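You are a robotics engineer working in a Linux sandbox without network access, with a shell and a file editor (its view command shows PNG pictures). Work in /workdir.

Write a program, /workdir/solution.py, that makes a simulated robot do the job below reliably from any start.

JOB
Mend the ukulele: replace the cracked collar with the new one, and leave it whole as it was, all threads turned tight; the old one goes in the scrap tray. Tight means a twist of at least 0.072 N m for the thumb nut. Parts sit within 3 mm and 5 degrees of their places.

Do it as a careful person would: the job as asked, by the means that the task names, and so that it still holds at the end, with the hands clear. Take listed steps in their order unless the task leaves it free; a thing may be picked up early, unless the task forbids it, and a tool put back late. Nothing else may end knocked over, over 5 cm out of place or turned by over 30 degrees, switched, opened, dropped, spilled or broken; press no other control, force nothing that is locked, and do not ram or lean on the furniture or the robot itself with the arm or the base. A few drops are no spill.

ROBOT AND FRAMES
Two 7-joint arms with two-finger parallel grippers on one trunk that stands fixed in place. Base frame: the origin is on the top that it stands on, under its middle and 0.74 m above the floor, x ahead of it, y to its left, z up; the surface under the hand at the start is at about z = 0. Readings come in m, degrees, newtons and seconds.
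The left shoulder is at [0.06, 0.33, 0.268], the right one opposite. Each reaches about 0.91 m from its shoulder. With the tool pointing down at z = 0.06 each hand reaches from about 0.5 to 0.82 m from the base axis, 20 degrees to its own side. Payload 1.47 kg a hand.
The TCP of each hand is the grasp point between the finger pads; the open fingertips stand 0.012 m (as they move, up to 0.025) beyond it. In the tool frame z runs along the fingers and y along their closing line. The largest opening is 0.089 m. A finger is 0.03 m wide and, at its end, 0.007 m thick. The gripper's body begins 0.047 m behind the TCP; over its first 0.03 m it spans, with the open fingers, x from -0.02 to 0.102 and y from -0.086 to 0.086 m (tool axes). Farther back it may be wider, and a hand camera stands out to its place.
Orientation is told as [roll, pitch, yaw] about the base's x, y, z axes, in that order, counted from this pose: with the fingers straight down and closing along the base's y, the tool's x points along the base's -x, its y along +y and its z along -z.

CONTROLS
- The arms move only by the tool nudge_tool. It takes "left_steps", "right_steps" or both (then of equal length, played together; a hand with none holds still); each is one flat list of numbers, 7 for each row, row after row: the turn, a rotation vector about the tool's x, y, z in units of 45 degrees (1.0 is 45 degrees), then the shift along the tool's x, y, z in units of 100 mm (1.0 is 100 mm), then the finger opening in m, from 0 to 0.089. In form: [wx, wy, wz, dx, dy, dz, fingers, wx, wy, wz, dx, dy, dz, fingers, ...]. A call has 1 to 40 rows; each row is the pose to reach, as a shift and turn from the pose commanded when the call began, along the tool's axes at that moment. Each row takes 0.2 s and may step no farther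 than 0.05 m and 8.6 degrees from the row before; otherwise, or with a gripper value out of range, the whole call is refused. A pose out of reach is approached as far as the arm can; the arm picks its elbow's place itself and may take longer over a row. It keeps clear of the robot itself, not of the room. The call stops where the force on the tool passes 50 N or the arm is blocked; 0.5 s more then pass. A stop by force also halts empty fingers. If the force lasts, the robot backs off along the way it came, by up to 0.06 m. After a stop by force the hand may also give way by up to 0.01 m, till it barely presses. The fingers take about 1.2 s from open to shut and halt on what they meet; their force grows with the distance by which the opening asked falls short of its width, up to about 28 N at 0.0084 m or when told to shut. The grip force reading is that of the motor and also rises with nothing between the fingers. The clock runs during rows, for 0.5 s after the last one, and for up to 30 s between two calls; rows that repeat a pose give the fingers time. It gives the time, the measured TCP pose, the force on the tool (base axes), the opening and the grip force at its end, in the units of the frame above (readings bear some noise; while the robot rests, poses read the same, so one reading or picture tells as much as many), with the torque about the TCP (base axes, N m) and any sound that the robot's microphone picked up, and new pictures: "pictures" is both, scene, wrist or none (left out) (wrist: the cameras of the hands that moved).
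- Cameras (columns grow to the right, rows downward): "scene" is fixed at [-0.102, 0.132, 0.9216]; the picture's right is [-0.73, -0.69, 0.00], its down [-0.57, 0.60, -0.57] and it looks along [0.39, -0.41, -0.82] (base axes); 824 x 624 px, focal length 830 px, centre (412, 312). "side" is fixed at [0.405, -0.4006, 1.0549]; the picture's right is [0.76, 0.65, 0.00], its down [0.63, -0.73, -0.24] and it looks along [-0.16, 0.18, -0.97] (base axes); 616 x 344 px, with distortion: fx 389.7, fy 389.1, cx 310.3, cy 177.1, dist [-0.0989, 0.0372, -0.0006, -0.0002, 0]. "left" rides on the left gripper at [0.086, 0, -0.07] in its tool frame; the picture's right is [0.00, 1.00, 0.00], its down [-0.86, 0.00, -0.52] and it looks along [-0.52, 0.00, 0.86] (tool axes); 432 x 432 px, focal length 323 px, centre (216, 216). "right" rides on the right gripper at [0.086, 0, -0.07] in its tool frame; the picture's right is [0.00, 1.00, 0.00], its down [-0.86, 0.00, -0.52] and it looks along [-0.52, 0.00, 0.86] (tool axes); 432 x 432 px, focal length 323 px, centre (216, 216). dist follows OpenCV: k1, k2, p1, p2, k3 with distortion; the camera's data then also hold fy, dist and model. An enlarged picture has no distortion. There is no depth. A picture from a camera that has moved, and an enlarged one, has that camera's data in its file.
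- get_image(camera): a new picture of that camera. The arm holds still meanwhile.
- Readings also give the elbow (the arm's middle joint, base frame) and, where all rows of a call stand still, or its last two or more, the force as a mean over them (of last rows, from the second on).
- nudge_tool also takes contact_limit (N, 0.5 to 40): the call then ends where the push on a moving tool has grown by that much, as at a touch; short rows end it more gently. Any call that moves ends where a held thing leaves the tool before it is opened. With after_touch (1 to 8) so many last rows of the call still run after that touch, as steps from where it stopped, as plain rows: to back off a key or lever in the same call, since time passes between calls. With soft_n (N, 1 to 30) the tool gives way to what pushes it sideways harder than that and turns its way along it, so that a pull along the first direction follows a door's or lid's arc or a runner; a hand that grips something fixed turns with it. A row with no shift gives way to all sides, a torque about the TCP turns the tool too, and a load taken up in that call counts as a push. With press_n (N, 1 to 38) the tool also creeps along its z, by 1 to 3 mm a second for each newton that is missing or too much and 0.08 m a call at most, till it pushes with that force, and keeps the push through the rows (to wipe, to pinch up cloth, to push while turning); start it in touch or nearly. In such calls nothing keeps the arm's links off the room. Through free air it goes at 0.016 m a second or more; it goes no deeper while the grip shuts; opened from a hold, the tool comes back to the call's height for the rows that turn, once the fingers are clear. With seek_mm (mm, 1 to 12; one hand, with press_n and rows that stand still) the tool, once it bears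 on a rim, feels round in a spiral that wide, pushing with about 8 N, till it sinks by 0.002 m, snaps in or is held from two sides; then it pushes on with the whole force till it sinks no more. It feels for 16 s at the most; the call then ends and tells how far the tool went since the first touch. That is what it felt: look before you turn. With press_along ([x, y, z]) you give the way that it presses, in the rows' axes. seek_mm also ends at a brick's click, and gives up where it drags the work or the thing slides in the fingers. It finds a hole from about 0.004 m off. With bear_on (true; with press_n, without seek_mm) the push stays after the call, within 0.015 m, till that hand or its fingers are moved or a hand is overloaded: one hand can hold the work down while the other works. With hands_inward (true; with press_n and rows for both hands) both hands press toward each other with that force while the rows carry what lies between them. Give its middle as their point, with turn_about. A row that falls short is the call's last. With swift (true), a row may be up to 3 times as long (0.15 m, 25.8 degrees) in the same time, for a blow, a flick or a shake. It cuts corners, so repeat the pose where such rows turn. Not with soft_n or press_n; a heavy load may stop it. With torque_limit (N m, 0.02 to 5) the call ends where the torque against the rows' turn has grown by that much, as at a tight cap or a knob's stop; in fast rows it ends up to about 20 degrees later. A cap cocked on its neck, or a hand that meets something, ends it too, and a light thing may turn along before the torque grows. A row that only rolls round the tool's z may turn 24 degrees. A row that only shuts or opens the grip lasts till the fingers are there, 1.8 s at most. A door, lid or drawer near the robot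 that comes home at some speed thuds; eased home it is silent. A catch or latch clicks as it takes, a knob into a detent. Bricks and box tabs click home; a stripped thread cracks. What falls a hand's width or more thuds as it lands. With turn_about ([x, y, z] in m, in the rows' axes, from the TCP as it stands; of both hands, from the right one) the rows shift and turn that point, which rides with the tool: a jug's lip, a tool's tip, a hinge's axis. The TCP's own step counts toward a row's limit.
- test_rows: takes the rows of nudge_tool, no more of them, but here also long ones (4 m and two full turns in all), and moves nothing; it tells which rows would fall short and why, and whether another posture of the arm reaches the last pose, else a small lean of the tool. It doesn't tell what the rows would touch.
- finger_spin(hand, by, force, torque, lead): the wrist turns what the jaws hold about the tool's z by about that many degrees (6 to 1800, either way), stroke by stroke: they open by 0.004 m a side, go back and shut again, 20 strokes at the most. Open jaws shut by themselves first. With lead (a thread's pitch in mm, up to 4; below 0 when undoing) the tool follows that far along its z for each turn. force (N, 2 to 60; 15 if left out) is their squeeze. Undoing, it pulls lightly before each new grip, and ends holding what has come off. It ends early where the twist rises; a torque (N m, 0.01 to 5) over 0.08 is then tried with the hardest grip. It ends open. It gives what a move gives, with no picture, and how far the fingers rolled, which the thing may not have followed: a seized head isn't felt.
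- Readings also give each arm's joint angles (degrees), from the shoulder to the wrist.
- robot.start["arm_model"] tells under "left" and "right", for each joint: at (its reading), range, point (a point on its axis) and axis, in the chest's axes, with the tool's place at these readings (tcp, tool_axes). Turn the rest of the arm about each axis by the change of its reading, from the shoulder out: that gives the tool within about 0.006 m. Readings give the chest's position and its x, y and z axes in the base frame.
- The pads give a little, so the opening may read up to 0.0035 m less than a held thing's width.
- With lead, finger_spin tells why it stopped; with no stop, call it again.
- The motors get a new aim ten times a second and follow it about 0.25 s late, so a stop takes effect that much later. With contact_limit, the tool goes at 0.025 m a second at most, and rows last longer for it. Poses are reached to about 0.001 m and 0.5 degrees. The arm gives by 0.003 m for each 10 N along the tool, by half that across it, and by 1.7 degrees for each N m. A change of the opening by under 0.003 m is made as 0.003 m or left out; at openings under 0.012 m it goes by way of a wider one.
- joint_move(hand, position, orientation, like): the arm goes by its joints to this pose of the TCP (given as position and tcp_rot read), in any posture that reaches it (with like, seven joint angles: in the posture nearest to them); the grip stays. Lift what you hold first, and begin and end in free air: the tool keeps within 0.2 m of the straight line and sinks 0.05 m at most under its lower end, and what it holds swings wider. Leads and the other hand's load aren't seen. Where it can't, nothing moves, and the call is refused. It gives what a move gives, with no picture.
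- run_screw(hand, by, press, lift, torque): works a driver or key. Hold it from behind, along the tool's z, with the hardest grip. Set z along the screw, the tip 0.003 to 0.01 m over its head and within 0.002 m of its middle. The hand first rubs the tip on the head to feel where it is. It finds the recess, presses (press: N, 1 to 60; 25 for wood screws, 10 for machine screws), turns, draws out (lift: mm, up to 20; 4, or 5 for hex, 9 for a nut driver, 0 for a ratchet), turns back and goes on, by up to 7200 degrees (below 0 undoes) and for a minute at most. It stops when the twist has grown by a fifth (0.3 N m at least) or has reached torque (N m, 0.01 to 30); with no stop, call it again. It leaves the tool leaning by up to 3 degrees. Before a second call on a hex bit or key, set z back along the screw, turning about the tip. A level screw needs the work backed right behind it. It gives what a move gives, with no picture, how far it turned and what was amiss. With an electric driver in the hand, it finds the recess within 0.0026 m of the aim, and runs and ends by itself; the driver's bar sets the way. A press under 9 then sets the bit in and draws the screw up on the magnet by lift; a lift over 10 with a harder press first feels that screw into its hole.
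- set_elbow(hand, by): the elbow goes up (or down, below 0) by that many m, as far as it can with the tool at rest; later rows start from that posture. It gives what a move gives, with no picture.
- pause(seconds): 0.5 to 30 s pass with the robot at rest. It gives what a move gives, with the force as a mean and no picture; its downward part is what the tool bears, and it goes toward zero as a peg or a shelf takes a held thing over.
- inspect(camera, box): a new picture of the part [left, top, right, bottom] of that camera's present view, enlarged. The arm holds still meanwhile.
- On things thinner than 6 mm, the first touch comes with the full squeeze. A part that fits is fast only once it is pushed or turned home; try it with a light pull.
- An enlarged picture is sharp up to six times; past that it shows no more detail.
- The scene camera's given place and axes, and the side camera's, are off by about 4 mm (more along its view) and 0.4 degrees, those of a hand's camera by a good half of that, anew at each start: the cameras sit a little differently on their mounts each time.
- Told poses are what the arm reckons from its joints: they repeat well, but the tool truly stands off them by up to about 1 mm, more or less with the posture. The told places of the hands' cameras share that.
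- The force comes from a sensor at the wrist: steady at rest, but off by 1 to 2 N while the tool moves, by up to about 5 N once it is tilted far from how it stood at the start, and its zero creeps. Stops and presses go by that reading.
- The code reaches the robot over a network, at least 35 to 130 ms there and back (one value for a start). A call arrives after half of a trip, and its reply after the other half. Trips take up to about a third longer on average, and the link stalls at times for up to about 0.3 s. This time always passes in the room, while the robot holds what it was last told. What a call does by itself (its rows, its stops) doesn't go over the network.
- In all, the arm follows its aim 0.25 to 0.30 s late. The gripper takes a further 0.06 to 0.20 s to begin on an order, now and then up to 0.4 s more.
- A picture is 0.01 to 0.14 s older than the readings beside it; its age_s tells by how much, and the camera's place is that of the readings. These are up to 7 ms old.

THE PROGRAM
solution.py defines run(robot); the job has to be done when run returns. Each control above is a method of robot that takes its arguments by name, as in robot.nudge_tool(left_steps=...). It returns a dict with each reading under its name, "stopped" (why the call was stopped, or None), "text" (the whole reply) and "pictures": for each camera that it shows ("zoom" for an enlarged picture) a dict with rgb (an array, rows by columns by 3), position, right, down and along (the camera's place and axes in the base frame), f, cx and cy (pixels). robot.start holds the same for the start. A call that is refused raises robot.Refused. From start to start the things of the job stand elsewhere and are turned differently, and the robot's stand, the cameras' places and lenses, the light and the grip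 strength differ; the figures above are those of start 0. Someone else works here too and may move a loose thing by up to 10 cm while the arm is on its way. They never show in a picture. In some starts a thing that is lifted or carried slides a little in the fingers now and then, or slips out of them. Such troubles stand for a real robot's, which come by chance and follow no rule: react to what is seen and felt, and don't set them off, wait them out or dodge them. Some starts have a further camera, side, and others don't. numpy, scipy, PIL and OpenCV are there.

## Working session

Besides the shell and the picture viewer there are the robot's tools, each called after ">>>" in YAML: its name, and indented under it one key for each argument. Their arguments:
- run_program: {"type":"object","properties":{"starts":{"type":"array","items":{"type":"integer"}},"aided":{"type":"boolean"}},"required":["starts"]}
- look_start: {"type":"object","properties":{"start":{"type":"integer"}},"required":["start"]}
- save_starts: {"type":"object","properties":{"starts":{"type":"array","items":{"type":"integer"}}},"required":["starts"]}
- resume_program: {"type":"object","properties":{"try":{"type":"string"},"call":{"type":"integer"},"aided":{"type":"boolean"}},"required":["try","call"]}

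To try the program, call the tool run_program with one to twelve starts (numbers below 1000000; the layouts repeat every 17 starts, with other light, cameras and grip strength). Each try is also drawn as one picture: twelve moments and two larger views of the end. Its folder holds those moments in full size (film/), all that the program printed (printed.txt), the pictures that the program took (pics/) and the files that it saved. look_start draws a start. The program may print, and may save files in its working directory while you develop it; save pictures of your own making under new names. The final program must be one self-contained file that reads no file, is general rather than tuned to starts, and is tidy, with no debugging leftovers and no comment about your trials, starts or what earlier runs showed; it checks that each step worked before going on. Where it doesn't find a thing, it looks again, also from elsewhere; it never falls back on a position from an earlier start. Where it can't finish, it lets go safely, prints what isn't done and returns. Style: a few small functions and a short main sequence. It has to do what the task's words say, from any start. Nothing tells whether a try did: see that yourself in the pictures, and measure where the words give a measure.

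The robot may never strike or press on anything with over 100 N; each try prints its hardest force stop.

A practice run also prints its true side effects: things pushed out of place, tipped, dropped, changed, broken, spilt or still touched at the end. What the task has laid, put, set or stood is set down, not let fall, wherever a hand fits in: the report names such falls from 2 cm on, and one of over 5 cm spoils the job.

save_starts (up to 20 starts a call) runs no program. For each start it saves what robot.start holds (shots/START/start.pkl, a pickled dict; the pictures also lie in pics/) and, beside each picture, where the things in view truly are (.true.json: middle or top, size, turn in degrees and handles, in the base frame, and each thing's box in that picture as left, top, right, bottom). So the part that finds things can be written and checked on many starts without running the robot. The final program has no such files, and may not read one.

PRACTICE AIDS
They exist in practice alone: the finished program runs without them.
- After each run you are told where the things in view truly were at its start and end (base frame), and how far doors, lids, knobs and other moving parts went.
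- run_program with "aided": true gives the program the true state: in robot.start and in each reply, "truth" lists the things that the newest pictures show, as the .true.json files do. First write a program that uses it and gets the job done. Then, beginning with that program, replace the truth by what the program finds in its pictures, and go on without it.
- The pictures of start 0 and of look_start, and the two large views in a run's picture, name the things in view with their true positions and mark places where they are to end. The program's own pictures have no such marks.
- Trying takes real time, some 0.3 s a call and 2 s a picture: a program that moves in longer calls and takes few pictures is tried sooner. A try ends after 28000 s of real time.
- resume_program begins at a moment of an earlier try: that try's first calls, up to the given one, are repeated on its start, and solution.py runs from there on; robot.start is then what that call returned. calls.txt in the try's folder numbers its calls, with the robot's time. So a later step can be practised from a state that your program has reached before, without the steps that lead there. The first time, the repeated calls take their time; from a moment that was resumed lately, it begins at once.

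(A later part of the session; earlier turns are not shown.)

```bash
cd /workdir && cat src/a_head.py src/b_parts.py src/c_fit.py src/d_find.py
```

```text
"""Mends the ukulele: swaps the cracked collar of one tuning peg for the new one.

The left hand does the work and finds everything with its own camera. Lengths are in m and angles in degrees.
"""
from contextlib import suppress
from itertools import product
from operator import itemgetter
from types import SimpleNamespace

import cv2
import numpy as np
from scipy.ndimage import map_coordinates
from scipy.optimize import least_squares
from scipy.spatial.transform import Rotation

UP = np.array([0.0, 0.0, 1.0])
OVER = np.diag([-1.0, 1.0, -1.0])   # turns a thing upside down
TIP = 0.0255                 # the fingertips stand this far beyond the TCP when they are near shut
OPEN = 0.089
CRUISE = 0.135               # the fingertips travel at this height
PEG_GRID = np.array([[x, y, 0] for x in (-0.021, 0.021) for y in (-0.0255, 0.0255)])   # across, along the neck
NUT_LEVEL = 0.0735           # about the height of the nuts' middles
TRAY_FLOOR = 0.004
THREAD = 0.0045              # the nut rests this far above its seat before it is turned
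SHOULDER = np.array([0.06, 0.33, 0.268])
POSTS = np.array([SHOULDER, [0, 0, 0], SHOULDER * [1, -1, 1]])   # where the arms and the trunk stand
TWIST = 0.115                # N m; tight is 0.072
LEANS = -20, 52              # a toppled part is gripped at one lean and let go at the other; it settles from there
PARKED = dict(position=[0.32, -0.71, 0.35], orientation=[0, 0, 35], like=[-140, 31, 106, 99, -30, 91, 113])
VIEWS = [(0.29, -0.05), (0.29, -0.15), (0.35, 0.06), (0.2, -0.02)]   # where to look down from


class Trouble(Exception):
    """A step did not work."""


def turned(yaw, pitch=0.0):
    return Rotation.from_euler('yz', [pitch, yaw], degrees=True).as_matrix()


def tool(yaw, pitch=0.0):
    """The tool's axes with the fingers down."""
    return turned(yaw, pitch) @ OVER


def heading(axes):
    return bearing(axes[:, 1]) - 90


def bearing(way):
    return np.degrees(np.arctan2(way[1], way[0]))


def wrap(angle, period=360):
    return (angle + period / 2) % period - period / 2


def at_height(point, z):
    return np.array([point[0], point[1], z])


def apart(a, b):
    """The level distance between points."""
    return np.linalg.norm((np.asarray(a) - b)[..., :2], axis=-1)


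def grid(xs, ys, zs):
    return np.array(list(product(xs, ys, zs)))


# ---------------------------------------------------------------- the parts' shapes

def ring(a, b, z, corners=32, power=2.0, phase=0.0):
    """A level loop with the half axes a and b at the height z, all given in mm."""
    angle = (np.arange(corners) + phase) * 2 * np.pi / corners
    c, s = np.cos(angle), np.sin(angle)
    r = (abs(c) ** power + abs(s) ** power) ** (-1 / power)
    return np.column_stack([a * r * c, b * r * s, np.full(corners, z)]) / 1000


def lathe(corners, *profile):
    return [ring(r, r, z, corners) for r, z in profile]


class Part:
    """A part's shape, the ways it can rest, and the pose in which it was last seen.

    The shape is given about the middle, with the bore along z. The first ring is the rim that shows from above and the
    last one the rim that shows from below. A keyed part is alike at both ends.
    """

    def __init__(self, name, colour, rings, bore, keyed=False, threaded=False):
        self.name, self.colour, self.rings, self.bore = name, colour, rings, bore
        self.keyed, self.threaded = keyed, threaded
        self.body = np.vstack(rings)
        _, self.width, self.height = np.ptp(self.body, axis=0)
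        self.upright = [turned(yaw) for yaw in range(0, 180 if keyed else 360 // len(rings[0]), 6)]
        self.toppled = [[turned(yaw, 90) @ turned(roll) for yaw in range(0, 180 if keyed else 360, 6)]
                        for roll in ((0, 90) if keyed else (15,))]
        if not keyed:
            self.toppled.append([axes @ OVER for axes in self.upright])
        self.centre, self.axes, self.seen, self.home = None, np.eye(3), False, None

    def span(self, direction):
        return np.ptp(self.body @ self.axes.T @ direction)

    def stands(self):
        return self.axes[2, 2] > 0.7

    def endwise(self, axes):
        """Whether these fingers close on the part's ends, which only serves to get it out of a tight place."""
        return abs(self.axes[:, 0 if self.keyed and self.stands() else 2] @ axes[:, 1]) > 0.7

    def grips(self):
        """The tool's axes that suit the part as it rests."""
        yaws = heading(self.axes) + np.arange(0, 360, 90 if self.keyed else 15)
        if abs(self.axes[2, 2]) < 0.7:
            yaws = bearing(self.axes[:, 2]) + np.arange(0, 360, 90)
        return [tool(yaw, 0 if self.stands() or self.endwise(tool(yaw)) else LEANS[0]) for yaw in yaws]

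    def grip_near(self, axes):
        return max(self.grips(), key=lambda grip: np.sum(grip * axes))

    def grip_cost(self, tips, axes):
        """A grip is best at the middle, and poor at the raised corner of leaning fingers.

        Of a part on its side, the end that faces the camera will be tipped up.
        """
        at_raised_corner = tips[2] < self.centre[2] - 0.001
        wrong_end = not self.keyed and self.axes[:, 2] @ axes[:, 0] < -0.7
        return 30 * apart(tips, self.centre) + 5 * at_raised_corner + 2 * wrong_end + 1.5 * self.endwise(axes)


def make_parts():
    nut = lathe(12, (6.15, 4.5), (6.82, 3.4), (6.2, -4.5), (6.82, -3.75)), ring(2.33, 2.33, 0)
    button = [ring(11.5, 6.15, z, power=3.5) for z in (8.5, -8.5)], ring(4.95, 3.46, 0, 4, phase=0.5)
    collar = lathe(36, (7.32, 5), (8.9, 2.86), (8.9, -4.3), (8.39, -5)), ring(3.67, 3.67, 0)
    return (Part('thumb nut', 'yellow', *nut, threaded=True), Part('peg button', 'black', *button, keyed=True),
            Part('cracked collar', 'yellow', *collar), Part('new collar', 'white', *collar))


# ---------------------------------------------------------------- fitting a shape to a picture

def project(pic, points):
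    d = points - pic['position']
    flat = np.stack([d @ pic['right'], d @ pic['down']], -1) / (d @ pic['along'])[..., None]
    return flat * pic['f'] + [pic['cx'], pic['cy']]


def unproject(pic, pixel, z):
    ray = pic['along'] * pic['f'] + pic['right'] * (pixel[0] - pic['cx']) + pic['down'] * (pixel[1] - pic['cy'])
    return pic['position'] + ray * (z - pic['position'][2]) / ray[2]


def scale(pic, point):
    """Pixels for each m at that point."""
    return pic['f'] / ((point - pic['position']) @ pic['along'])


def lookup(image, pixels):
    """The image's values at these pixels; zero outside it."""
    return map_coordinates(image, [pixels[..., 1] - 0.5, pixels[..., 0] - 0.5], order=1)


def edge_tensor(pic, blur):
    """The products xx, xy and yy of the colour gradient."""
    image = cv2.GaussianBlur(np.log(pic['rgb'].astype(np.float32) + 25), (0, 0), blur) * blur / 8
    gx, gy = cv2.Sobel(image, -1, 1, 0), cv2.Sobel(image, -1, 0, 1)
    return [(a * b).mean(-1) for a, b in ((gx, gx), (gx, gy), (gy, gy))]


def outline(pic, part, centre, axes):
    """Points on the part's visible edges, in its own axes, with their pixels and their normals in the picture."""
    corners = project(pic, centre + part.body @ axes.T).astype(np.float32)
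    loops = [part.body[cv2.convexHull(corners, returnPoints=False).ravel()]]
    sight = pic['position'] - centre
    facing = sight @ axes[:, 2] / np.linalg.norm(sight)
    if abs(facing) > 0.3:
        loops += [part.rings[0 if facing > 0 else -1], part.bore + UP * np.sign(facing) * part.height / 2]
    points, ahead = [], []
    for loop in loops:
        loop = np.vstack([loop, loop[:1]])
        length = np.append(0, np.linalg.norm(np.diff(loop, axis=0), axis=1).cumsum())
        at = np.arange(0.0003, length[-1], 0.0006)
        for out, shift in ((points, 0), (ahead, -1e-5)):
            out.extend(np.column_stack([np.interp(at + shift, length, c) for c in loop.T]))
    pixels, further = (project(pic, centre + np.array(p) @ axes.T) for p in (points, ahead))
    normals = (further - pixels)[:, ::-1] * [1, -1]
    return np.array(points), pixels, normals / np.linalg.norm(normals, axis=1, keepdims=True)


def match(pic, part, poses, reach):
    """The best of these poses, each also shifted by up to reach: (score up to 1, centre, axes)."""
    size, step = scale(pic, poses[0][0]), max(0.0004, reach / 22)
    xx, xy, yy = edge_tensor(pic, max(1, 0.75 * step * size))
    cos2, sin2 = (np.pad(t / (xx + yy + 0.012 ** 2), 1) for t in (xx - yy, 2 * xy))
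    steps = np.arange(-reach, reach + 1e-9, step) * size
    shifts = np.stack(np.meshgrid(steps, steps), -1).reshape(-1, 1, 2)
    found = []
    for centre, axes in poses:
        _, pixels, n = outline(pic, part, centre, axes)
        u, v = np.clip((pixels + shifts + 1).astype(int), 0, len(cos2) - 1).T
        score = ((n[:, 0] ** 2 - n[:, 1] ** 2) @ cos2[v, u] + 2 * n[:, 0] * n[:, 1] @ sin2[v, u]) / len(n)
        found.append((score.max(), unproject(pic, project(pic, centre) + shifts[score.argmax(), 0], centre[2]), axes))
    return max(found, key=itemgetter(0))


def refine(pic, part, centre, axes, held):
    """Draws the part's outline onto the nearest edges. A held part may tilt, and the pads hide its flanks."""
    tensor, size = edge_tensor(pic, 1.3), scale(pic, centre)
    prior = np.array([5, 5, 5, *[0.3 if held else 500] * 2, 0.3])

    def moved(x):
        return centre + x[:3], Rotation.from_rotvec(x[3:]).as_matrix() @ axes

    def misfit(x):
        c, a = moved(x)
        return np.append(((project(pic, c + points @ a.T) - pixels) * n).sum(1) / size * 1000 - edge, x * prior)

    for reach in (1.0, 0.7, 0.5, 0.35, 0.35):
        points, pixels, n = outline(pic, part, centre, axes)
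        steps = np.linspace(-reach, reach, 31)
        xx, xy, yy = (lookup(t, pixels + steps[:, None, None] * n * size / 1000) for t in tensor)
        strength = xx * n[:, 0] ** 2 + 2 * xy * n[:, 0] * n[:, 1] + yy * n[:, 1] ** 2
        peak = strength.argmax(0)
        good = (peak % 30 > 0) & (strength.max(0) > 0.008 ** 2)
        if held:
            good &= abs(points @ axes.T @ pic['right']) < part.width / 2 - 0.0005
        points, pixels, n, edge = points[good], pixels[good], n[good], steps[peak[good]]
        centre, axes = moved(least_squares(misfit, np.zeros(6), loss='soft_l1', f_scale=0.05, x_scale='jac').x)
    return centre, axes


def fit(pic, part, poses, reach, held=False):
    """Finds the part near one of these poses: (score up to 1, centre, axes)."""
    _, centre, axes = match(pic, part, poses, reach)
    centre, axes = refine(pic, part, centre, axes, held)
    on_table = -(part.body @ axes[2]).min()
    return match(pic, part, [(unproject(pic, project(pic, centre), max(centre[2], on_table)), axes)], 0)


# ---------------------------------------------------------------- finding things by colour

def tint(pic, colour):
    """How strongly each pixel shows that colour, judged against the table's own."""
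    r, g, b = np.moveaxis((pic['rgb'].astype(np.float32) + 4) / pic['table'], -1, 0)
    total = r + g + b
    return {'yellow': (g - b) / total, 'red': (r - g - 2 * np.maximum(g - b, 0)) / total,
            'white': np.log(np.minimum(r, b)), 'black': -np.log(np.maximum(r, b))}[colour]


def blobs(pic, colour, z):
    """How much each pixel looks like the middle of a small part of that colour at the height z."""
    size = scale(pic, UP * z + pic['position'] * [1, 1, 0])
    disc = cv2.getStructuringElement(cv2.MORPH_ELLIPSE, (int(0.028 * size) | 1,) * 2)
    small = cv2.morphologyEx(cv2.GaussianBlur(tint(pic, colour).clip(-0.15), (0, 0), 1), cv2.MORPH_TOPHAT, disc)
    return cv2.GaussianBlur(small, (0, 0), 0.005 * size) - cv2.GaussianBlur(small, (0, 0), 0.012 * size)


def peaks(image, count):
    """The pixels of the highest peaks."""
    v, u = np.nonzero(image == cv2.dilate(image, np.ones((11, 11))))
    return np.column_stack([u, v])[np.argsort(-image[v, u])[:count]] + 0.5


def specks(pic, part):
    """Places that show the part's colour, the likeliest first: strong ones, lone ones and those near its last place."""
    colour = cv2.GaussianBlur(tint(pic, part.colour).clip(-0.6), (0, 0), 1)
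    around = cv2.dilate(colour, cv2.circle(np.zeros((29, 29), np.uint8), (14, 14), 14, 1))
    image = blobs(pic, part.colour, 0) + 3 * cv2.GaussianBlur((colour - around).clip(0), (0, 0), 4)
    pixels = peaks(image, 60)
    places = np.array([unproject(pic, pixel, part.height / 2) for pixel in pixels])
    far = 0 if part.centre is None else apart(places, part.centre) / 0.12
    return list(places[np.argsort(-lookup(image, pixels) / (1 + far ** 2))[:14]])


def guess_nuts(pic):
    """The four places in the pegs' pattern that look most like brass nuts."""
    brass = blobs(pic, 'yellow', NUT_LEVEL)
    grids = np.array([unproject(pic, pixel, NUT_LEVEL) + (PEG_GRID - corner) @ turned(yaw).T
                      for pixel in peaks(brass, 12) for corner in PEG_GRID[:2] for yaw in range(0, 360, 3)])
    return grids[np.sqrt(lookup(brass, project(pic, grids)).clip(0)).sum(1).argmax()]


def scrap_tray(pic):
    """The middle of the red tray's floor, if all of the tray is in view."""
    red = (cv2.GaussianBlur(tint(pic, 'red'), (0, 0), 1) > 0.24).astype(np.uint8)
    for contour in cv2.findContours(red, cv2.RETR_EXTERNAL, cv2.CHAIN_APPROX_SIMPLE)[0]:
        middle, sides, _ = cv2.minAreaRect(contour)
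        middle = unproject(pic, np.add(middle, 0.5), 0.015)
        if np.allclose(np.sort(sides) / scale(pic, middle), (0.075, 0.1), atol=0.01):
            return at_height(middle, TRAY_FLOOR)


def bare(pic, around=None, shadows=False):
    """The pixels of the bare table, with deep shadows on it if asked, and of the bare surface round that point."""
    xx, _, yy = edge_tensor(pic, 1.0)
    off_colour = np.ptp(cv2.GaussianBlur(np.log((pic['rgb'] + np.float32(4)) / pic['table']), (0, 0), 1), axis=2)
    steepest = np.where(shadows & (off_colour < 0.2), 0.07, 0.028)
    smooth = cv2.erode((xx + yy < steepest ** 2).astype(np.uint8), np.ones((3, 3)))
    areas = cv2.connectedComponents(smooth, connectivity=4)[1]
    keep = [np.bincount(areas[areas > 0]).argmax()]
    if around is not None:
        u, v = project(pic, around + ring(20, 20, 0)).astype(int).clip(0, len(areas) - 1).T
        keep.append(np.bincount(areas[v, u], areas[v, u] > 0).argmax())
    return (np.isin(areas, keep) & (areas > 0)).astype(np.uint8)


def free_spots(pic, pegs):
    """Roomy places on the table, the best first: near the pegs, but not right beside them or the robot."""
    spots = grid(np.arange(0.14, 0.42, 0.01), np.arange(-0.24, 0.13, 0.01), [0])
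    free, pixels, size = np.pad(bare(pic), 1), project(pic, spots) + 1, scale(pic, spots[0])
    room = lookup(cv2.distanceTransform(free, cv2.DIST_L2, 5), pixels) / size
    openness = lookup(cv2.GaussianBlur(np.float32(free), (0, 0), 0.06 * size), pixels)
    to_pegs, to_posts = apart(spots[:, None], pegs), apart(spots[:, None], POSTS)
    merit = (room.clip(0, 0.05) + 0.05 * openness - 0.1 * to_pegs[:, 0]
             + 0.3 * to_pegs.min(1).clip(0, 0.095) + 0.4 * to_posts.min(1).clip(0, 0.22))
    order = [k for k in np.argsort(-merit) if room[k] > 0.035 and to_posts[k, 0] > 0.33]
    return spots[order] if order else None
```

```bash
cd /workdir && cat src/e_hand.py src/f_look.py
```

```text
# ---------------------------------------------------------------- the hand

FINGERS = grid(np.linspace(-0.017, 0.017, 7), (-0.027, -0.02, 0.02, 0.027), [0])   # tool axes, from the fingertips
BODY = grid(np.linspace(-0.04, 0.11, 11), np.linspace(-0.09, 0.09, 13), np.linspace(-0.07, -0.31, 13))


def posture(tips, axes):
    """Roughly the joint angles for this pose with the elbow up, where it stays clear of the room."""
    swing, stretch = -bearing(tips - SHOULDER), apart(tips, SHOULDER) - 0.45
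    return [swing, 190 * stretch, 0, 126 - 210 * stretch, 0, 54, wrap(heading(axes) + swing - 180)]


class Hand:
    """The left hand. It is moved by the place of its fingertips and the tool's axes, both in the base frame."""

    def __init__(self, robot):
        self.robot, self.opening, self.load = robot, OPEN, None
        self.read(robot.start)
        self.first = robot.start['pictures']['left'], self.tips, self.axes
        self.camera_error, self.overview, self.blocked = np.zeros(3), None, []

    def read(self, reply):
        """Takes in the readings, and tells why the call was stopped, if it was. A held part goes along."""
        axes = Rotation.from_euler('xyz', reply['left_tcp_rot'], degrees=True).as_matrix() @ tool(0)
        tips = reply['left_position'] + TIP * axes[:, 2]
        if self.load:
            turn = axes @ self.axes.T
            self.load.centre, self.load.axes = tips + turn @ (self.load.centre - self.tips), turn @ self.load.axes
        self.aim = self.tips, self.axes = tips, axes
        self.gap = reply['left_finger_gap']
        if self.load and self.gap < 0.006:
            lost, self.load = self.load, None
            lost.seen = False
            self.move(opening=0.035)
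            raise Trouble(f'the {lost.name} slipped out')
        return reply.get('stopped')

    def arrive(self, reply, tips, axes):
        stopped = self.read(reply)
        if stopped or np.linalg.norm(tips - self.tips) > 0.004:
            raise Trouble(stopped or 'the hand fell short')
        self.aim = tips, axes

    def rows(self, tips, axes, step):
        """Rows that lead straight to that pose and rest there."""
        (start, before), rows = self.aim, []
        shift, turn = before.T @ (tips - start), Rotation.from_matrix(before.T @ axes).as_rotvec(degrees=True)
        count = min(int(max(np.linalg.norm(shift) / step, np.linalg.norm(turn) / 8.5)) + 1, 39)
        for t in np.append(np.arange(1, count + 1) / count, 1):
            swing = TIP * (Rotation.from_rotvec(turn * t, degrees=True).apply(UP) - UP)
            rows += [*turn * t / 45, *(shift * t - swing) * 10, self.opening]
        return rows

    def reaches(self, tips, axes):
        text = self.robot.test_rows(left_steps=self.rows(tips, axes, 0.04))['text']
        return 'fall short' not in text or 'another posture' in text

    def move(self, tips=None, axes=None, opening=None, step=0.04, **feel):
        """Goes there in a straight line. With a limit or a press in feel it may end early; it tells if it did."""
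        tips, axes = self.aim[0] if tips is None else tips, self.aim[1] if axes is None else axes
        self.opening = self.opening if opening is None else opening
        reply = self.robot.nudge_tool(left_steps=self.rows(tips, axes, step), **feel)
        if not feel:
            return self.arrive(reply, tips, axes)
        stopped = self.read(reply)
        if 'press_n' not in feel:
            self.aim = at_height(tips, self.tips[2]) if stopped else tips, axes
        return stopped

    def travel(self, tips, axes, opening=None):
        """Goes there by the joints, high over everything on the table."""
        over = at_height(tips, max(tips[2], CRUISE))
        self.rise(CRUISE)
        try:
            reply = self.robot.joint_move(
                hand='left', position=list(over - TIP * axes[:, 2]), like=posture(tips, axes),
                orientation=list(Rotation.from_matrix(axes @ tool(0).T).as_euler('xyz', degrees=True)))
        except self.robot.Refused:
            self.blocked.append((tips, axes))
            self.move(self.tips + (over - self.tips) / 4)   # a way may be found from here
            raise Trouble('the hand cannot get there') from None
        self.arrive(reply, over, axes)
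        self.move(tips, axes, opening)

    def sink(self, tips, axes):
        """Lowers the open fingers gently; a pose that they cannot get down to is not tried again."""
        self.move(tips, axes, step=0.005, contact_limit=5)
        if self.tips[2] > tips[2] + 0.002:
            self.blocked.append((tips, axes))
            raise Trouble('something is in the way of the fingers')

    def release(self):
        self.load = None
        self.move(opening=self.gap + 0.012)

    def rise(self, z):
        if self.aim[0][2] < z:
            self.move(at_height(self.aim[0], z))

    def withdraw(self):
        tips, axes = self.aim
        self.move(at_height(tips, max(tips[2], CRUISE)), tool(heading(axes)))

    def look_down(self):
        pic = self.robot.get_image(camera='left')['pictures']['left']
        self.overview = dict(pic, position=pic['position'] - self.axes @ self.camera_error,
                             table=np.median(pic['rgb'], axis=(0, 1)).astype(np.float32) + 4)
        return self.overview

    def look_at(self, point, half=0.024):
        """An enlarged picture from the hand's camera that reaches this far round the point."""
        pic, tips, axes = self.first
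        point = tips + axes @ self.axes.T @ (point - self.tips) + axes @ self.camera_error
        middle = len(pic['rgb']) / 2
        half = np.clip(half * scale(pic, point), middle / 6, middle)
        u, v = project(pic, point).clip(half, 2 * middle - half)
        box = [int(u - half), int(v - half), int(u + half), int(v + half)]
        pic = self.robot.inspect(camera='left', box=box)['pictures']['zoom']
        return dict(pic, position=pic['position'] - self.axes @ self.camera_error, table=self.overview['table'])


# ---------------------------------------------------------------- looking

def look_for(hand, what, finder):
    """Looks straight down from one place after another till the finder makes something of the picture."""
    for view in VIEWS:
        if hand.reaches(at_height(view, 0.31), tool(0, 31)):
            hand.travel(at_height(view, 0.31), tool(0, 31), None if hand.load else OPEN)
            found = finder(hand.look_down())
            if found is not None:
                return found
    raise Trouble(f'I cannot find {what}')


def sight(hand, part, near=None, depths=(-0.003, 0, 0.003), reach=0.008, least=0.55, pic=None, loose=False):
    """Looks closely at where the part should be. Tells whether it is there, and if so notes its pose."""
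    near = part.centre if near is None else near
    pic = pic or hand.look_at(near)
    places = [unproject(pic, project(pic, near), near[2] + depth) for depth in depths]
    score, centre, axes = fit(pic, part, list(product(places, part.upright)), reach, held=hand.load is part)
    if loose and score < 0.85:
        other = max((fit(pic, part, list(product(places, rests)), reach) for rests in part.toppled), key=itemgetter(0))
        if other[0] > score + (0 if part.threaded else 0.08):
            score, centre, axes = other
    inside = project(pic, centre + 0.75 * part.body @ axes.T)
    yellow = np.percentile(lookup(tint(pic, 'yellow'), inside), 70) > 0.1
    part.seen = score > least and yellow == (part.colour == 'yellow')
    if part.threaded and axes[:, 2] @ part.axes[:, 2] < -0.5:   # the nut's ends look too alike to go by the picture
        axes = axes @ OVER
    if part.keyed and axes[:, 0] @ part.axes[:, 0] < 0:   # and so do the button's
        axes = axes @ turned(180)
    if part.seen:
        part.centre, part.axes = centre, axes
    return part.seen


def on_peg(peg, point):
    return apart(point, peg.top) < 0.005


def confirm(hand, part):
    """Looks again from a little aside: a likeness of another size, at another height, then seems to move."""
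    first, (tips, _) = part.centre, hand.aim
    hand.move(tips + [0, 0.04, 0])
    same = sight(hand, part, loose=True) and apart(first, part.centre) < 0.003
    hand.move(tips)
    return same


def search(hand, peg, part):
    """Finds a loose part: where it was last, or else at any speck of its colour."""
    def finder(pic):
        for place in [last] * bool(part.seen) + specks(pic, part):
            depths = part.height / 2 - place[2] + np.array([0, 0.02, 0.042, 0.07])
            if (sight(hand, part, place, depths, reach=0.014, least=0.66, loose=True)
                    and apart(peg.all[1:], part.centre).min() > 0.012 and confirm(hand, part)):
                return part.centre
        part.centre, part.seen = last, False

    last = part.centre
    look_for(hand, f'the {part.name}', finder)


def fit_nuts(hand, nut, guesses):
    """The middles of the four nuts and the picture that they are in; None if they are not there."""
    pic = hand.look_at(guesses.mean(0), 0.055)
    found = [nut.centre for guess in guesses if sight(hand, nut, guess, least=0.45, pic=pic)]
    return (np.array(found), pic) if len(found) == 4 else None


def grid_yaw(nuts):
    """The direction across the headstock."""
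    return np.angle((nuts @ [1, 1j, 0]) @ (PEG_GRID @ [1, -1j, 0]), deg=True)


def find_peg(hand, nut):
    """Finds the peg whose collar is yellowed and cracked, and the way to turn the hand for it."""
    nuts, _ = look_for(hand, 'the pegs', lambda pic: fit_nuts(hand, nut, guess_nuts(pic)))
    for yaw in sorted(grid_yaw(nuts) + np.arange(4) * 90, key=lambda yaw: abs(wrap(yaw))):
        over = nuts.mean(0) + 0.04 * UP
        if not hand.reaches(over, tool(yaw)):
            continue
        hand.travel(over, tool(yaw))
        nuts, pic = fit_nuts(hand, nut, nuts) or (nuts, None)
        if pic:
            near_side = ring(8.5, 8.5, -25)[np.r_[-8:9]] @ tool(yaw).T * [1, 1, -1]
            yellow = lookup(tint(pic, 'yellow'), project(pic, nuts[:, None] + near_side)).mean(1)
            if np.diff(np.sort(yellow))[-1] > 0.06:
                k = yellow.argmax()
                outward = grid_yaw(nuts) + (180 if PEG_GRID[k, 0] > 0 else 0)
                for yaw in outward, outward + 180:
                    if hand.reaches(nuts[k], tool(yaw)):
                        return SimpleNamespace(top=nuts[k] + UP * nut.height / 2, all=np.roll(nuts, -k, 0), yaw=yaw)
    raise Trouble('I cannot make out a cracked collar within reach')


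def measure_peg(hand, peg, nut):
    """Looks at the peg's nut from several sides and touches it. That places the peg and sets the camera right."""
    over, slopes, seen = peg.top + 0.016 * UP, [], []
    for yaw in peg.yaw + np.array([90, 180, 270, 0]):
        if hand.reaches(over, tool(yaw)):
            hand.travel(over, tool(yaw), 0.04)
            if sight(hand, nut, peg.top - UP * nut.height / 2):
                slopes.append(np.hstack([np.eye(3)[:, :2], hand.axes]))
                seen.append(nut.centre + UP * nut.height / 2)
    if len(seen) < 2:
        raise Trouble('I cannot see the thumb nut from two sides')
    hand.move(at_height(np.mean(seen, axis=0), over[2]), opening=0)
    if not hand.move(hand.aim[0] - 0.025 * UP, step=0.001, contact_limit=2):
        raise Trouble('I cannot feel the thumb nut')
    z = hand.tips[2] + 0.001   # shut fingers are that much shorter
    x = np.linalg.lstsq(np.vstack(slopes), np.ravel(seen - UP * z), rcond=None)[0]
    peg.top, hand.camera_error = at_height(x, z), hand.camera_error + x[2:]
    peg.clear = peg.top[2] + 0.022
    hand.rise(peg.clear)


def crowding(peg, tips, axes):
    """How many of two things the gripper's body would come too near: the pegs and the robot's posts."""
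    bulk = (tips + BODY @ axes.T)[:, None]
    return np.count_nonzero([np.linalg.norm(bulk - peg.all, axis=2).min() < 0.016, apart(bulk, POSTS).min() < 0.07])


def roomiest(hand, peg, poses, around=None, cost=lambda tips, axes: 0):
    """Of these poses, the one within reach that leaves the fingers and the gripper's body the most room."""
    needs = (FINGERS, bare(hand.overview, around, shadows=True)), (BODY, bare(hand.overview, around))

    def merit(pose):
        tips, axes = pose
        fingers, body = (lookup(free, project(hand.overview, tips + patch @ axes.T * [1, 1, 0])).mean()
                         for patch, free in needs)
        blocked = sum(apart(tips, t) < 0.006 and axes[:, 1] @ a[:, 1] > 0.9 for t, a in hand.blocked)
        alike = sum(apart(tips, t) < 0.025 and abs(axes[:, 1] @ a[:, 1]) > 0.9 for t, a in hand.blocked)
        twisted = abs(wrap(heading(axes) - peg.yaw)) / 1000 + 0.5 * (abs(posture(*pose)[6]) > 155)
        return 4 * fingers ** 2 + body - 5 * (crowding(peg, *pose) + blocked) - alike - twisted - cost(*pose)

    for pose in sorted(poses, key=merit, reverse=True)[:40]:
        if hand.reaches(*pose):
            return pose
    raise Trouble('the hand cannot reach there')


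def askew(hand, peg, button):
    """Whether the button under the nut is turned from its place."""
    poses = [(button.home, turned(peg.yaw + turn)) for turn in range(-20, 21, 2)]
    for side in tool(peg.yaw + 90), tool(peg.yaw - 90):   # from here both of its ends show
        if hand.reaches(at_height(peg.top, CRUISE), side):
            hand.travel(at_height(peg.top, CRUISE), side)
            score, _, axes = fit(hand.look_at(button.home), button, poses, 0.002)
            if score > 0.4:
                return abs(wrap(heading(axes) - peg.yaw)) > 4.5
    raise Trouble('I cannot see the peg button')
```

```bash
cd /workdir && cat src/g_steps.py; cat mk31.sh see31.sh; cat ex31.py exp_base.py dev.py
```

```text
# ---------------------------------------------------------------- handling

def spin(hand, peg, nut, by, **more):
    """Turns the nut on its stud with the fingertips well above the button; tells why the turning stopped."""
    sight(hand, nut)
    z = max(nut.centre[2] + 0.0025, nut.home[2] + 0.0045) - nut.height / 2
    hand.move(at_height(peg.top, z), tool(heading(hand.aim[1])), 0.026, step=0.005)
    return hand.read(hand.robot.finger_spin(hand='left', by=by, lead=float(np.copysign(0.7, by)), **more)) or ''


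def unscrew(hand, peg, nut):
    """Ends with the loose nut between the fingers."""
    for _ in range(6):
        if 'come off' in spin(hand, peg, nut, -720, force=30):
            hand.opening, nut.centre = 0, hand.tips + 0.002 * UP
            return
    raise Trouble('the thumb nut does not come off')


def approach(hand, peg, part):
    """Brings the open fingers just over the part, looking on the way down; gives the pose in which to grip it."""
    for _ in range(3):
        loose, tips, axes = not on_peg(peg, part.centre), part.centre, part.grip_near(tool(peg.yaw))
        if loose:
            poses = [(part.centre + shift * grip[:, 0], grip) for shift in (0, -0.01, 0.01) for grip in part.grips()]
            tips, axes = roomiest(hand, peg, poses, part.centre, part.grip_cost)
        beside = tips - part.centre
        hand.travel(at_height(tips, peg.clear), axes, part.span(axes[:, 1]) + 0.018)
        if sight(hand, part, loose=loose):
            hand.sink(part.centre + beside + 0.018 * UP, axes)
            sight(hand, part, loose=loose)
        if not part.seen:
            raise Trouble(f'the {part.name} is no longer there')
        grip = part.grip_near(axes)
        if Rotation.from_matrix(grip @ axes.T).magnitude() < np.radians(15):
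            foot = part.centre[2] - part.span(UP) / 2
            return at_height(part.centre + beside, foot + (0.0025 if part.stands() else 0.006)), grip
    raise Trouble(f'I cannot make out how the {part.name} lies')


def pick(hand, peg, part):
    """Finds the part, grips it as it rests and lifts it clear of the pegs."""
    if not (part.seen and on_peg(peg, part.centre)):
        search(hand, peg, part)
    tips, axes = approach(hand, peg, part)
    if part.threaded and on_peg(peg, part.centre):
        unscrew(hand, peg, part)
    else:
        hand.sink(tips, axes)
        hand.move(opening=0)
    if abs(hand.gap - part.span(axes[:, 1])) > 0.0035:
        hand.blocked.append((tips, axes))
        hand.move(opening=0.035)
        raise Trouble(f'the fingers missed the {part.name}')
    hand.load = part
    hand.move(at_height(hand.aim[0], peg.clear), step=0.01)


def rearrange(hand, peg, lean):
    """Sets the held part down in a roomy place with the fingers at that lean, which tips it by as much."""
    def cost(tips, axes):   # the wrist is to stay over the open ground round the pegs, and the next grip needs room
        stray = max(0, apart(tips - 0.27 * axes[:, 2], peg.all.mean(0)) - 0.14)
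        return 25 * stray + (0 if lean else 5 * min(crowding(peg, tips, turned(turn) @ axes) for turn in (-90, 90)))

    spots = free_spots(hand.overview, peg.all)
    if spots is None:
        raise Trouble('there is no room on the table')
    poses = [(spot + 0.012 * UP, tool(bearing(spot - SHOULDER) + turn, lean))   # wrist away from the shoulder
             for spot in spots[::3] for turn in range(-100, 101, 20)]
    tips, axes = roomiest(hand, peg, poses, cost=cost)
    hand.travel(at_height(tips, CRUISE), tool(heading(axes)))
    hand.move(axes=axes)
    hand.sink(tips + 0.012 * UP, axes)
    hand.move(at_height(tips, 0), step=0.003, contact_limit=3)
    hand.release()
    hand.rise(0.055)
    hand.withdraw()


def take(hand, peg, part):
    """Gets the part into the hand, upright."""
    for _ in range(4):
        if not hand.load:
            pick(hand, peg, part)
        endwise = part.endwise(hand.axes)
        if part.axes[:, 2] @ hand.axes[:, 2] < -0.9 and not endwise:
            return
        rearrange(hand, peg, 0 if endwise else LEANS[1])
    raise Trouble(f'the {part.name} does not stand up')


def put(hand, peg, part, goal, yaw):
    """Lines the held part up over the goal, lowers it till it bears, lets go and checks that it is there."""
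    over = peg.top[2] if on_peg(peg, goal) else goal[2] + 0.012
    hand.travel(at_height(goal, over + 0.015), tool(yaw))
    sight(hand, part)
    turn = turned(wrap(yaw - heading(part.axes), 180) * part.keyed + heading(part.axes)) @ part.axes.T
    tips = goal - turn @ (part.centre - hand.tips)
    hand.move(tips + UP * (over + 0.004 + part.height / 2 - goal[2]), turn @ hand.axes)
    hand.move(tips - 0.003 * UP, step=0.002, contact_limit=3)
    if on_peg(peg, goal) and part.centre[2] > goal[2] + 0.0025:
        hand.move(press_n=8, seek_mm=3)
    if part.centre[2] > goal[2] + 0.0025:
        raise Trouble(f'the {part.name} does not go down')
    if part.threaded and on_peg(peg, goal) and part.centre[2] < goal[2] - 0.002:
        part.axes = part.axes @ OVER
        raise Trouble(f'the {part.name} does not catch its thread, so it is upside down')
    hand.release()
    hand.move(hand.aim[0] + 0.02 * UP, step=0.01)
    if not sight(hand, part) or np.linalg.norm(part.centre - goal) > (0.0025 if on_peg(peg, goal) else 0.01):
        raise Trouble(f'the {part.name} did not stay where it was put')
    hand.rise(peg.clear)


# ---------------------------------------------------------------- the steps

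def set_down(hand, peg, part, spot):
    """Takes the part and stands it on that spot."""
    _, axes = roomiest(hand, peg, [(spot, tool(yaw)) for yaw in range(0, 360, 15)], spot)
    take(hand, peg, part)
    put(hand, peg, part, spot + UP * part.height / 2, heading(axes))


def lay_aside(hand, peg, part):
    set_down(hand, peg, part, look_for(hand, 'room on the table', lambda pic: free_spots(pic, peg.all))[0])


def scrap(hand, peg, part):
    set_down(hand, peg, part, look_for(hand, 'the scrap tray', scrap_tray))


def scrapped(hand, part):
    """Whether the part lies in the scrap tray."""
    tray = look_for(hand, 'the scrap tray', scrap_tray)
    return sight(hand, part, loose=True) and apart(tray, part.centre) < 0.022


def put_on(hand, peg, part):
    """Puts the part on the peg, a keyed one the same way round as it was."""
    take(hand, peg, part)
    reverse = part.keyed and part.axes[:, 1] @ hand.axes[:, 1] < 0 and hand.reaches(peg.top, tool(peg.yaw + 180))
    put(hand, peg, part, part.home + UP * THREAD * part.threaded, peg.yaw + 180 * reverse)


def tighten(hand, peg, nut):
    """Runs the nut down a turn at a time till it bears the twist, and checks that it is seated."""
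    over = peg.top + 0.012 * UP, tool(peg.yaw)
    hand.travel(*over, 0.03)
    for twist in [TWIST] * 8 + [0.8 * TWIST] * 2:   # a weak grip gets the lesser one, which is tight still
        if 'torque asked for' in spin(hand, peg, nut, 360, force=20, torque=twist):
            break
    else:
        raise Trouble('the thumb nut does not get tight')
    hand.travel(*over)
    if not sight(hand, nut) or nut.centre[2] > nut.home[2] + 0.0015:
        raise Trouble('the thumb nut is not down on the button')


def persist(step, hand, *things):
    """Does a step; after a mishap the hand rises and the step starts afresh."""
    for attempt in range(10):
        try:
            if attempt:
                hand.withdraw()
            return step(hand, *things)
        except Trouble as trouble:
            print(f'{step.__name__}: {trouble}')
    raise Trouble('I give up')


def survey(hand, *stack):
    """Finds the peg and notes the places of the parts on it, given from the top down."""
    peg = find_peg(hand, stack[0])
    measure_peg(hand, peg, stack[0])
    level = peg.top
    for part in stack:
        part.centre = part.home = level - UP * part.height / 2
        part.axes, part.seen, level = turned(peg.yaw), True, level - UP * part.height
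    return peg


def let_go(hand, peg):
    """Sets down what the hand still holds, on the table if it can, and withdraws."""
    with suppress(Trouble):
        if hand.load:
            lay_aside(hand, peg, hand.load)
    with suppress(Trouble):
        if hand.load:
            hand.move(at_height(hand.aim[0], 0), step=0.004, contact_limit=3)
            hand.release()
    with suppress(Trouble):
        hand.rise(0.2)


def run(robot):
    hand, peg = Hand(robot), None
    nut, button, old, new = make_parts()
    rebuild = [(put_on, button), (put_on, nut), (tighten, nut)]
    steps = [(lay_aside, nut), (lay_aside, button), (scrap, old), (put_on, new), *rebuild]
    try:
        robot.joint_move(hand='right', **PARKED)
        peg = persist(survey, hand, nut, button, old)
        new.home = old.home
        for _ in range(3):   # further rounds mend what the checks find amiss
            while steps:
                persist(steps[0][0], hand, peg, steps[0][1])
                del steps[0]
            if persist(askew, hand, peg, button):
                steps += [(lay_aside, nut), *rebuild]
            if not persist(scrapped, hand, old):
                steps += [(scrap, old)]
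            if not steps:
                break
    except (Trouble, robot.Refused) as trouble:
        print(trouble)
    for step, part in steps:
        print(f'not done: {step.__name__}, {part.name}')
    let_go(hand, peg)
cat clean.py dev.py exp_base.py ex31.py > solution.py; echo "DROPS = $1" >> solution.py
python3 -m py_compile solution.py && echo ok
grep "CASE\|RESULT\|TROUBLE in lay_aside\|rearrange$\|Traceback\|Error" $1/log.txt | sed 's/TROUBLE in lay_aside//; s/#[0-9]* //' | cut -c1-130

def _run0(robot):
    hand, peg, (nut, button, old, new) = resume(robot, [244, -121, 77.5], 0, [0, 0, 0])
    hand.opening = 0.035; hand.withdraw()
    other = SimpleNamespace(top=peg.all[1].copy(), yaw=0)
    measure_peg(hand, other, make_parts()[0])
    button.centre = np.array([0.32, -0.1, 0.14]); nut.centre, nut.seen = np.array([0.159, -0.141, 0.0045]), True
    def report(part, what):
        tr = robot.get_image(camera='left')['truth']
        _log('CASE', what, [(t['name'], _mm(t['centre'])) for t in tr if t['name'] == part.name and t['centre'][2] < 0.058])
    def recover(part):
        t0 = _T['t']
        try: persist(lay_aside, hand, peg, part); _log('RESULT ok', round(_T['t'] - t0))
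        except Trouble as e: _log('RESULT FAILED', e); return False
        return True
    recover(button)
    for part, x, y, z, yaw in DROPS:
        part = dict(n=nut, b=button)[part]
        persist(take, hand, peg, part)
        with suppress(Trouble): hand.travel(np.array([x, y, z]) / 1000, tool(yaw)); hand.release(); part.seen = False
        robot.pause(seconds=2); hand.withdraw(); report(part, (part.name, x, y, z, yaw))
        if not recover(part): break
    let_go(hand, peg)

def resume(robot, top, yaw, cam):
    st = dict(robot.pause(seconds=0.5), pictures=robot.get_image(camera='left')['pictures']); robot.start = st
    hand = Hand(robot); hand.camera_error = np.array(cam) / 1000; hand.opening = round(hand.gap, 3); hand.look_down()
    parts = make_parts(); top = np.array(top) / 1000
    others = top + (PEG_GRID[1:] - PEG_GRID[0]) @ turned(yaw).T
    peg = SimpleNamespace(top=top, yaw=yaw, all=np.vstack([top, others]), clear=top[2] + 0.022)
    level = top
    for part in parts[:3]:
        part.home = level - UP * part.height / 2; level = level - UP * part.height
    parts[3].home = parts[2].home
    return hand, peg, parts

def topple(hand, peg, part, turn=0, lean=(-25, 60)):
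    """dev: grips the standing part at a lean and lets it go at another"""
    global LEANS
    keep = LEANS; LEANS = lean
    st, gr = part.stands, part.grips
    part.stands = lambda: False
    part.grips = lambda: [tool(heading(part.axes) + turn + y, lean[0]) for y in (0, 180)]
    hand.rise(0.1)
    try: hand.load or pick(hand, peg, part)
    finally: part.stands, part.grips = st, gr
    rearrange(hand, peg, lean[1])
    LEANS = keep
    _log('TOPPLED', part.name)



# ===== development logging =====
import pickle as _pk, traceback as _tb, sys as _sys
_LOG = open('log.txt', 'w'); _SHOTS = []; _T = {}
def _log(*a): print(f"{_T.get('t', 0):6.1f}", *a, file=_LOG, flush=True)
def _mm(v): return np.round(np.asarray(v) * 1000, 1).tolist()
class _Proxy:
    def __init__(s, r): s._r = r; s.start = r.start; s.Refused = r.Refused; s.n = 0
    def __getattr__(s, name):
        def call(**k):
            t0 = _T.get('t', 0)
            try: d = getattr(s._r, name)(**k); s.n += 1
            except s.Refused as e: _log('REFUSED', name, e); raise
            if 'time_s' in d: _T['t'] = d['time_s']
            if 'truth' in d and d['truth']: _T['truth'] = d['truth']
            rest = {a: b for a, b in k.items() if a != 'left_steps'}
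            if name == 'finger_spin' or (name == 'nudge_tool' and (rest or d['stopped'])):
                _log(f'#{s.n}', name, rest, d.get('fingers rolled', ''), _mm(d['left_position']), d['left_tcp_rot'], 'gap', d['left_finger_gap'], 'F', d['left_force'], (d['stopped'] or '')[:60 if 'commanded' in (d['stopped'] or '') else 200])
            if name == 'joint_move': _log(f'  #{s.n} JM', k['hand'], f'{_T["t"] - t0:.1f}s', np.round(d[k['hand'] + '_joint angles']).astype(int).tolist(), _mm(d['left_position']), _mm(np.array(d[k['hand'] + '_position']) - k['position']), d['left_tcp_rot'], d['stopped'])
            if name == 'nudge_tool' and len(k['left_steps']) > 42 and not rest: _log(f'  #{s.n} J', np.round(d['left_joint angles']).astype(int).tolist(), _mm(d['left_position']), d['left_tcp_rot'], len(k['left_steps']) // 7)
            if name == 'test_rows' and 'fall short' in d['text'] and 'another' not in d['text']: _log('  test_rows', d['text'][:200].replace('\n', ' '))
            if name == 'nudge_tool' and ('out of reach' in d['text'] or 'sound' in d['text']): _log(f'#{s.n} TEXT', [l for l in d['text'].split('\n') if 'reach' in l or 'sound' in l])
            _T['n'] = s.n
            if 'left_elbow' in d: _T['elbow'] = min(_T.get('elbow', 9), d['left_elbow'][2]); _T['wall'] = max(_T.get('wall', -9), (d['left_elbow'] - SHOULDER) @ [.707, .707, 0])
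            return d
        return call
def _wrap_look(name):
    f = getattr(Hand, name)
    def g(self, *a):
        pic = f(self, *a)
        _SHOTS.append(dict(n=_T['n'], pic=pic, point=a[0] if a else None, tips=self.tips, axes=self.axes, fits=[], truth=_T.get('truth')))
        return pic
    setattr(Hand, name, g)
_wrap_look('look_at'); _wrap_look('look_down')
_fit0 = fit
def fit(pic, part, poses, reach, held=False):
    out = _fit0(pic, part, poses, reach, held); _T['fit'] = out
    _SHOTS[-1]['fits'].append((part.name, held, *out)); return out
_sight0 = sight
def sight(hand, part, *a, **k):
    n0 = len(_SHOTS[-1]['fits']) if k.get('pic') else 0; ok = _sight0(hand, part, *a, **k); fs = _SHOTS[-1]['fits'][n0:]; s, c, ax = max(fs, key=lambda f: f[2] + 0.08 * (f is fs[0]))[2:]
    _log(f"  #{_T['n']} [{len(_SHOTS) - 1}] sight", part.name, 'held' if hand.load is part else '', bool(ok), [round(float(f[2]), 2) for f in fs], _mm(c), 'yaw', round(heading(ax), 1), 'tilt', round(np.degrees(np.arccos(np.clip(ax[2, 2], -1, 1))), 1), _mm(hand.axes.T @ (c - hand.tips)) if hand.load is part else '')
    return ok
def _wrap(name):
    f = globals()[name]
    def g(*a, **k):
        _log(f"#{_T.get('n')}", name, *[x.name for x in a if isinstance(x, Part)], *[_mm(x) for x in a if isinstance(x, np.ndarray) and x.shape == (3,)])
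        try: out = f(*a, **k)
        except Trouble as e: _log('TROUBLE in', name, e); raise
        if name in ('askew', 'scrapped'): _log('  ', name, out)
        if name == 'roomiest': _log('   pose', _mm(out[0]), _mm(out[0] - a[2][0][0]), round(float(heading(out[1]))))
        if name == 'measure_peg': _log('   peg', _mm(a[1].top), 'yaw', round(a[1].yaw, 1), 'cam', _mm(a[0].camera_error))
        return out
    g.__name__ = name; globals()[name] = g
for _n in 'find_peg measure_peg search roomiest scrapped pick rearrange lay_aside scrap put_on tighten put set_upright askew let_go'.split():
    if _n in globals(): _wrap(_n)
_run0 = run
def run(robot):
    try: _run0(_Proxy(robot))
    except BaseException: _log(_tb.format_exc()); print(_tb.format_exc()[-600:])
    finally:
        _log('END elbow', _T.get('elbow'), 'wall', _T.get('wall'))
        for s in _SHOTS: s['pic'] = dict(s['pic'], rgb=cv2.imencode('.png', s['pic']['rgb'])[1])
        _pk.dump(_SHOTS, open('shots.pkl', 'wb'))
_arrive0 = Hand.arrive
def _arrive(self, reply, tips, axes):
    try: _arrive0(self, reply, tips, axes)
    finally: _log('      err', _mm(self.tips - tips), np.round(Rotation.from_matrix(self.axes @ axes.T).as_rotvec(degrees=True), 1).tolist())
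Hand.arrive = _arrive
```

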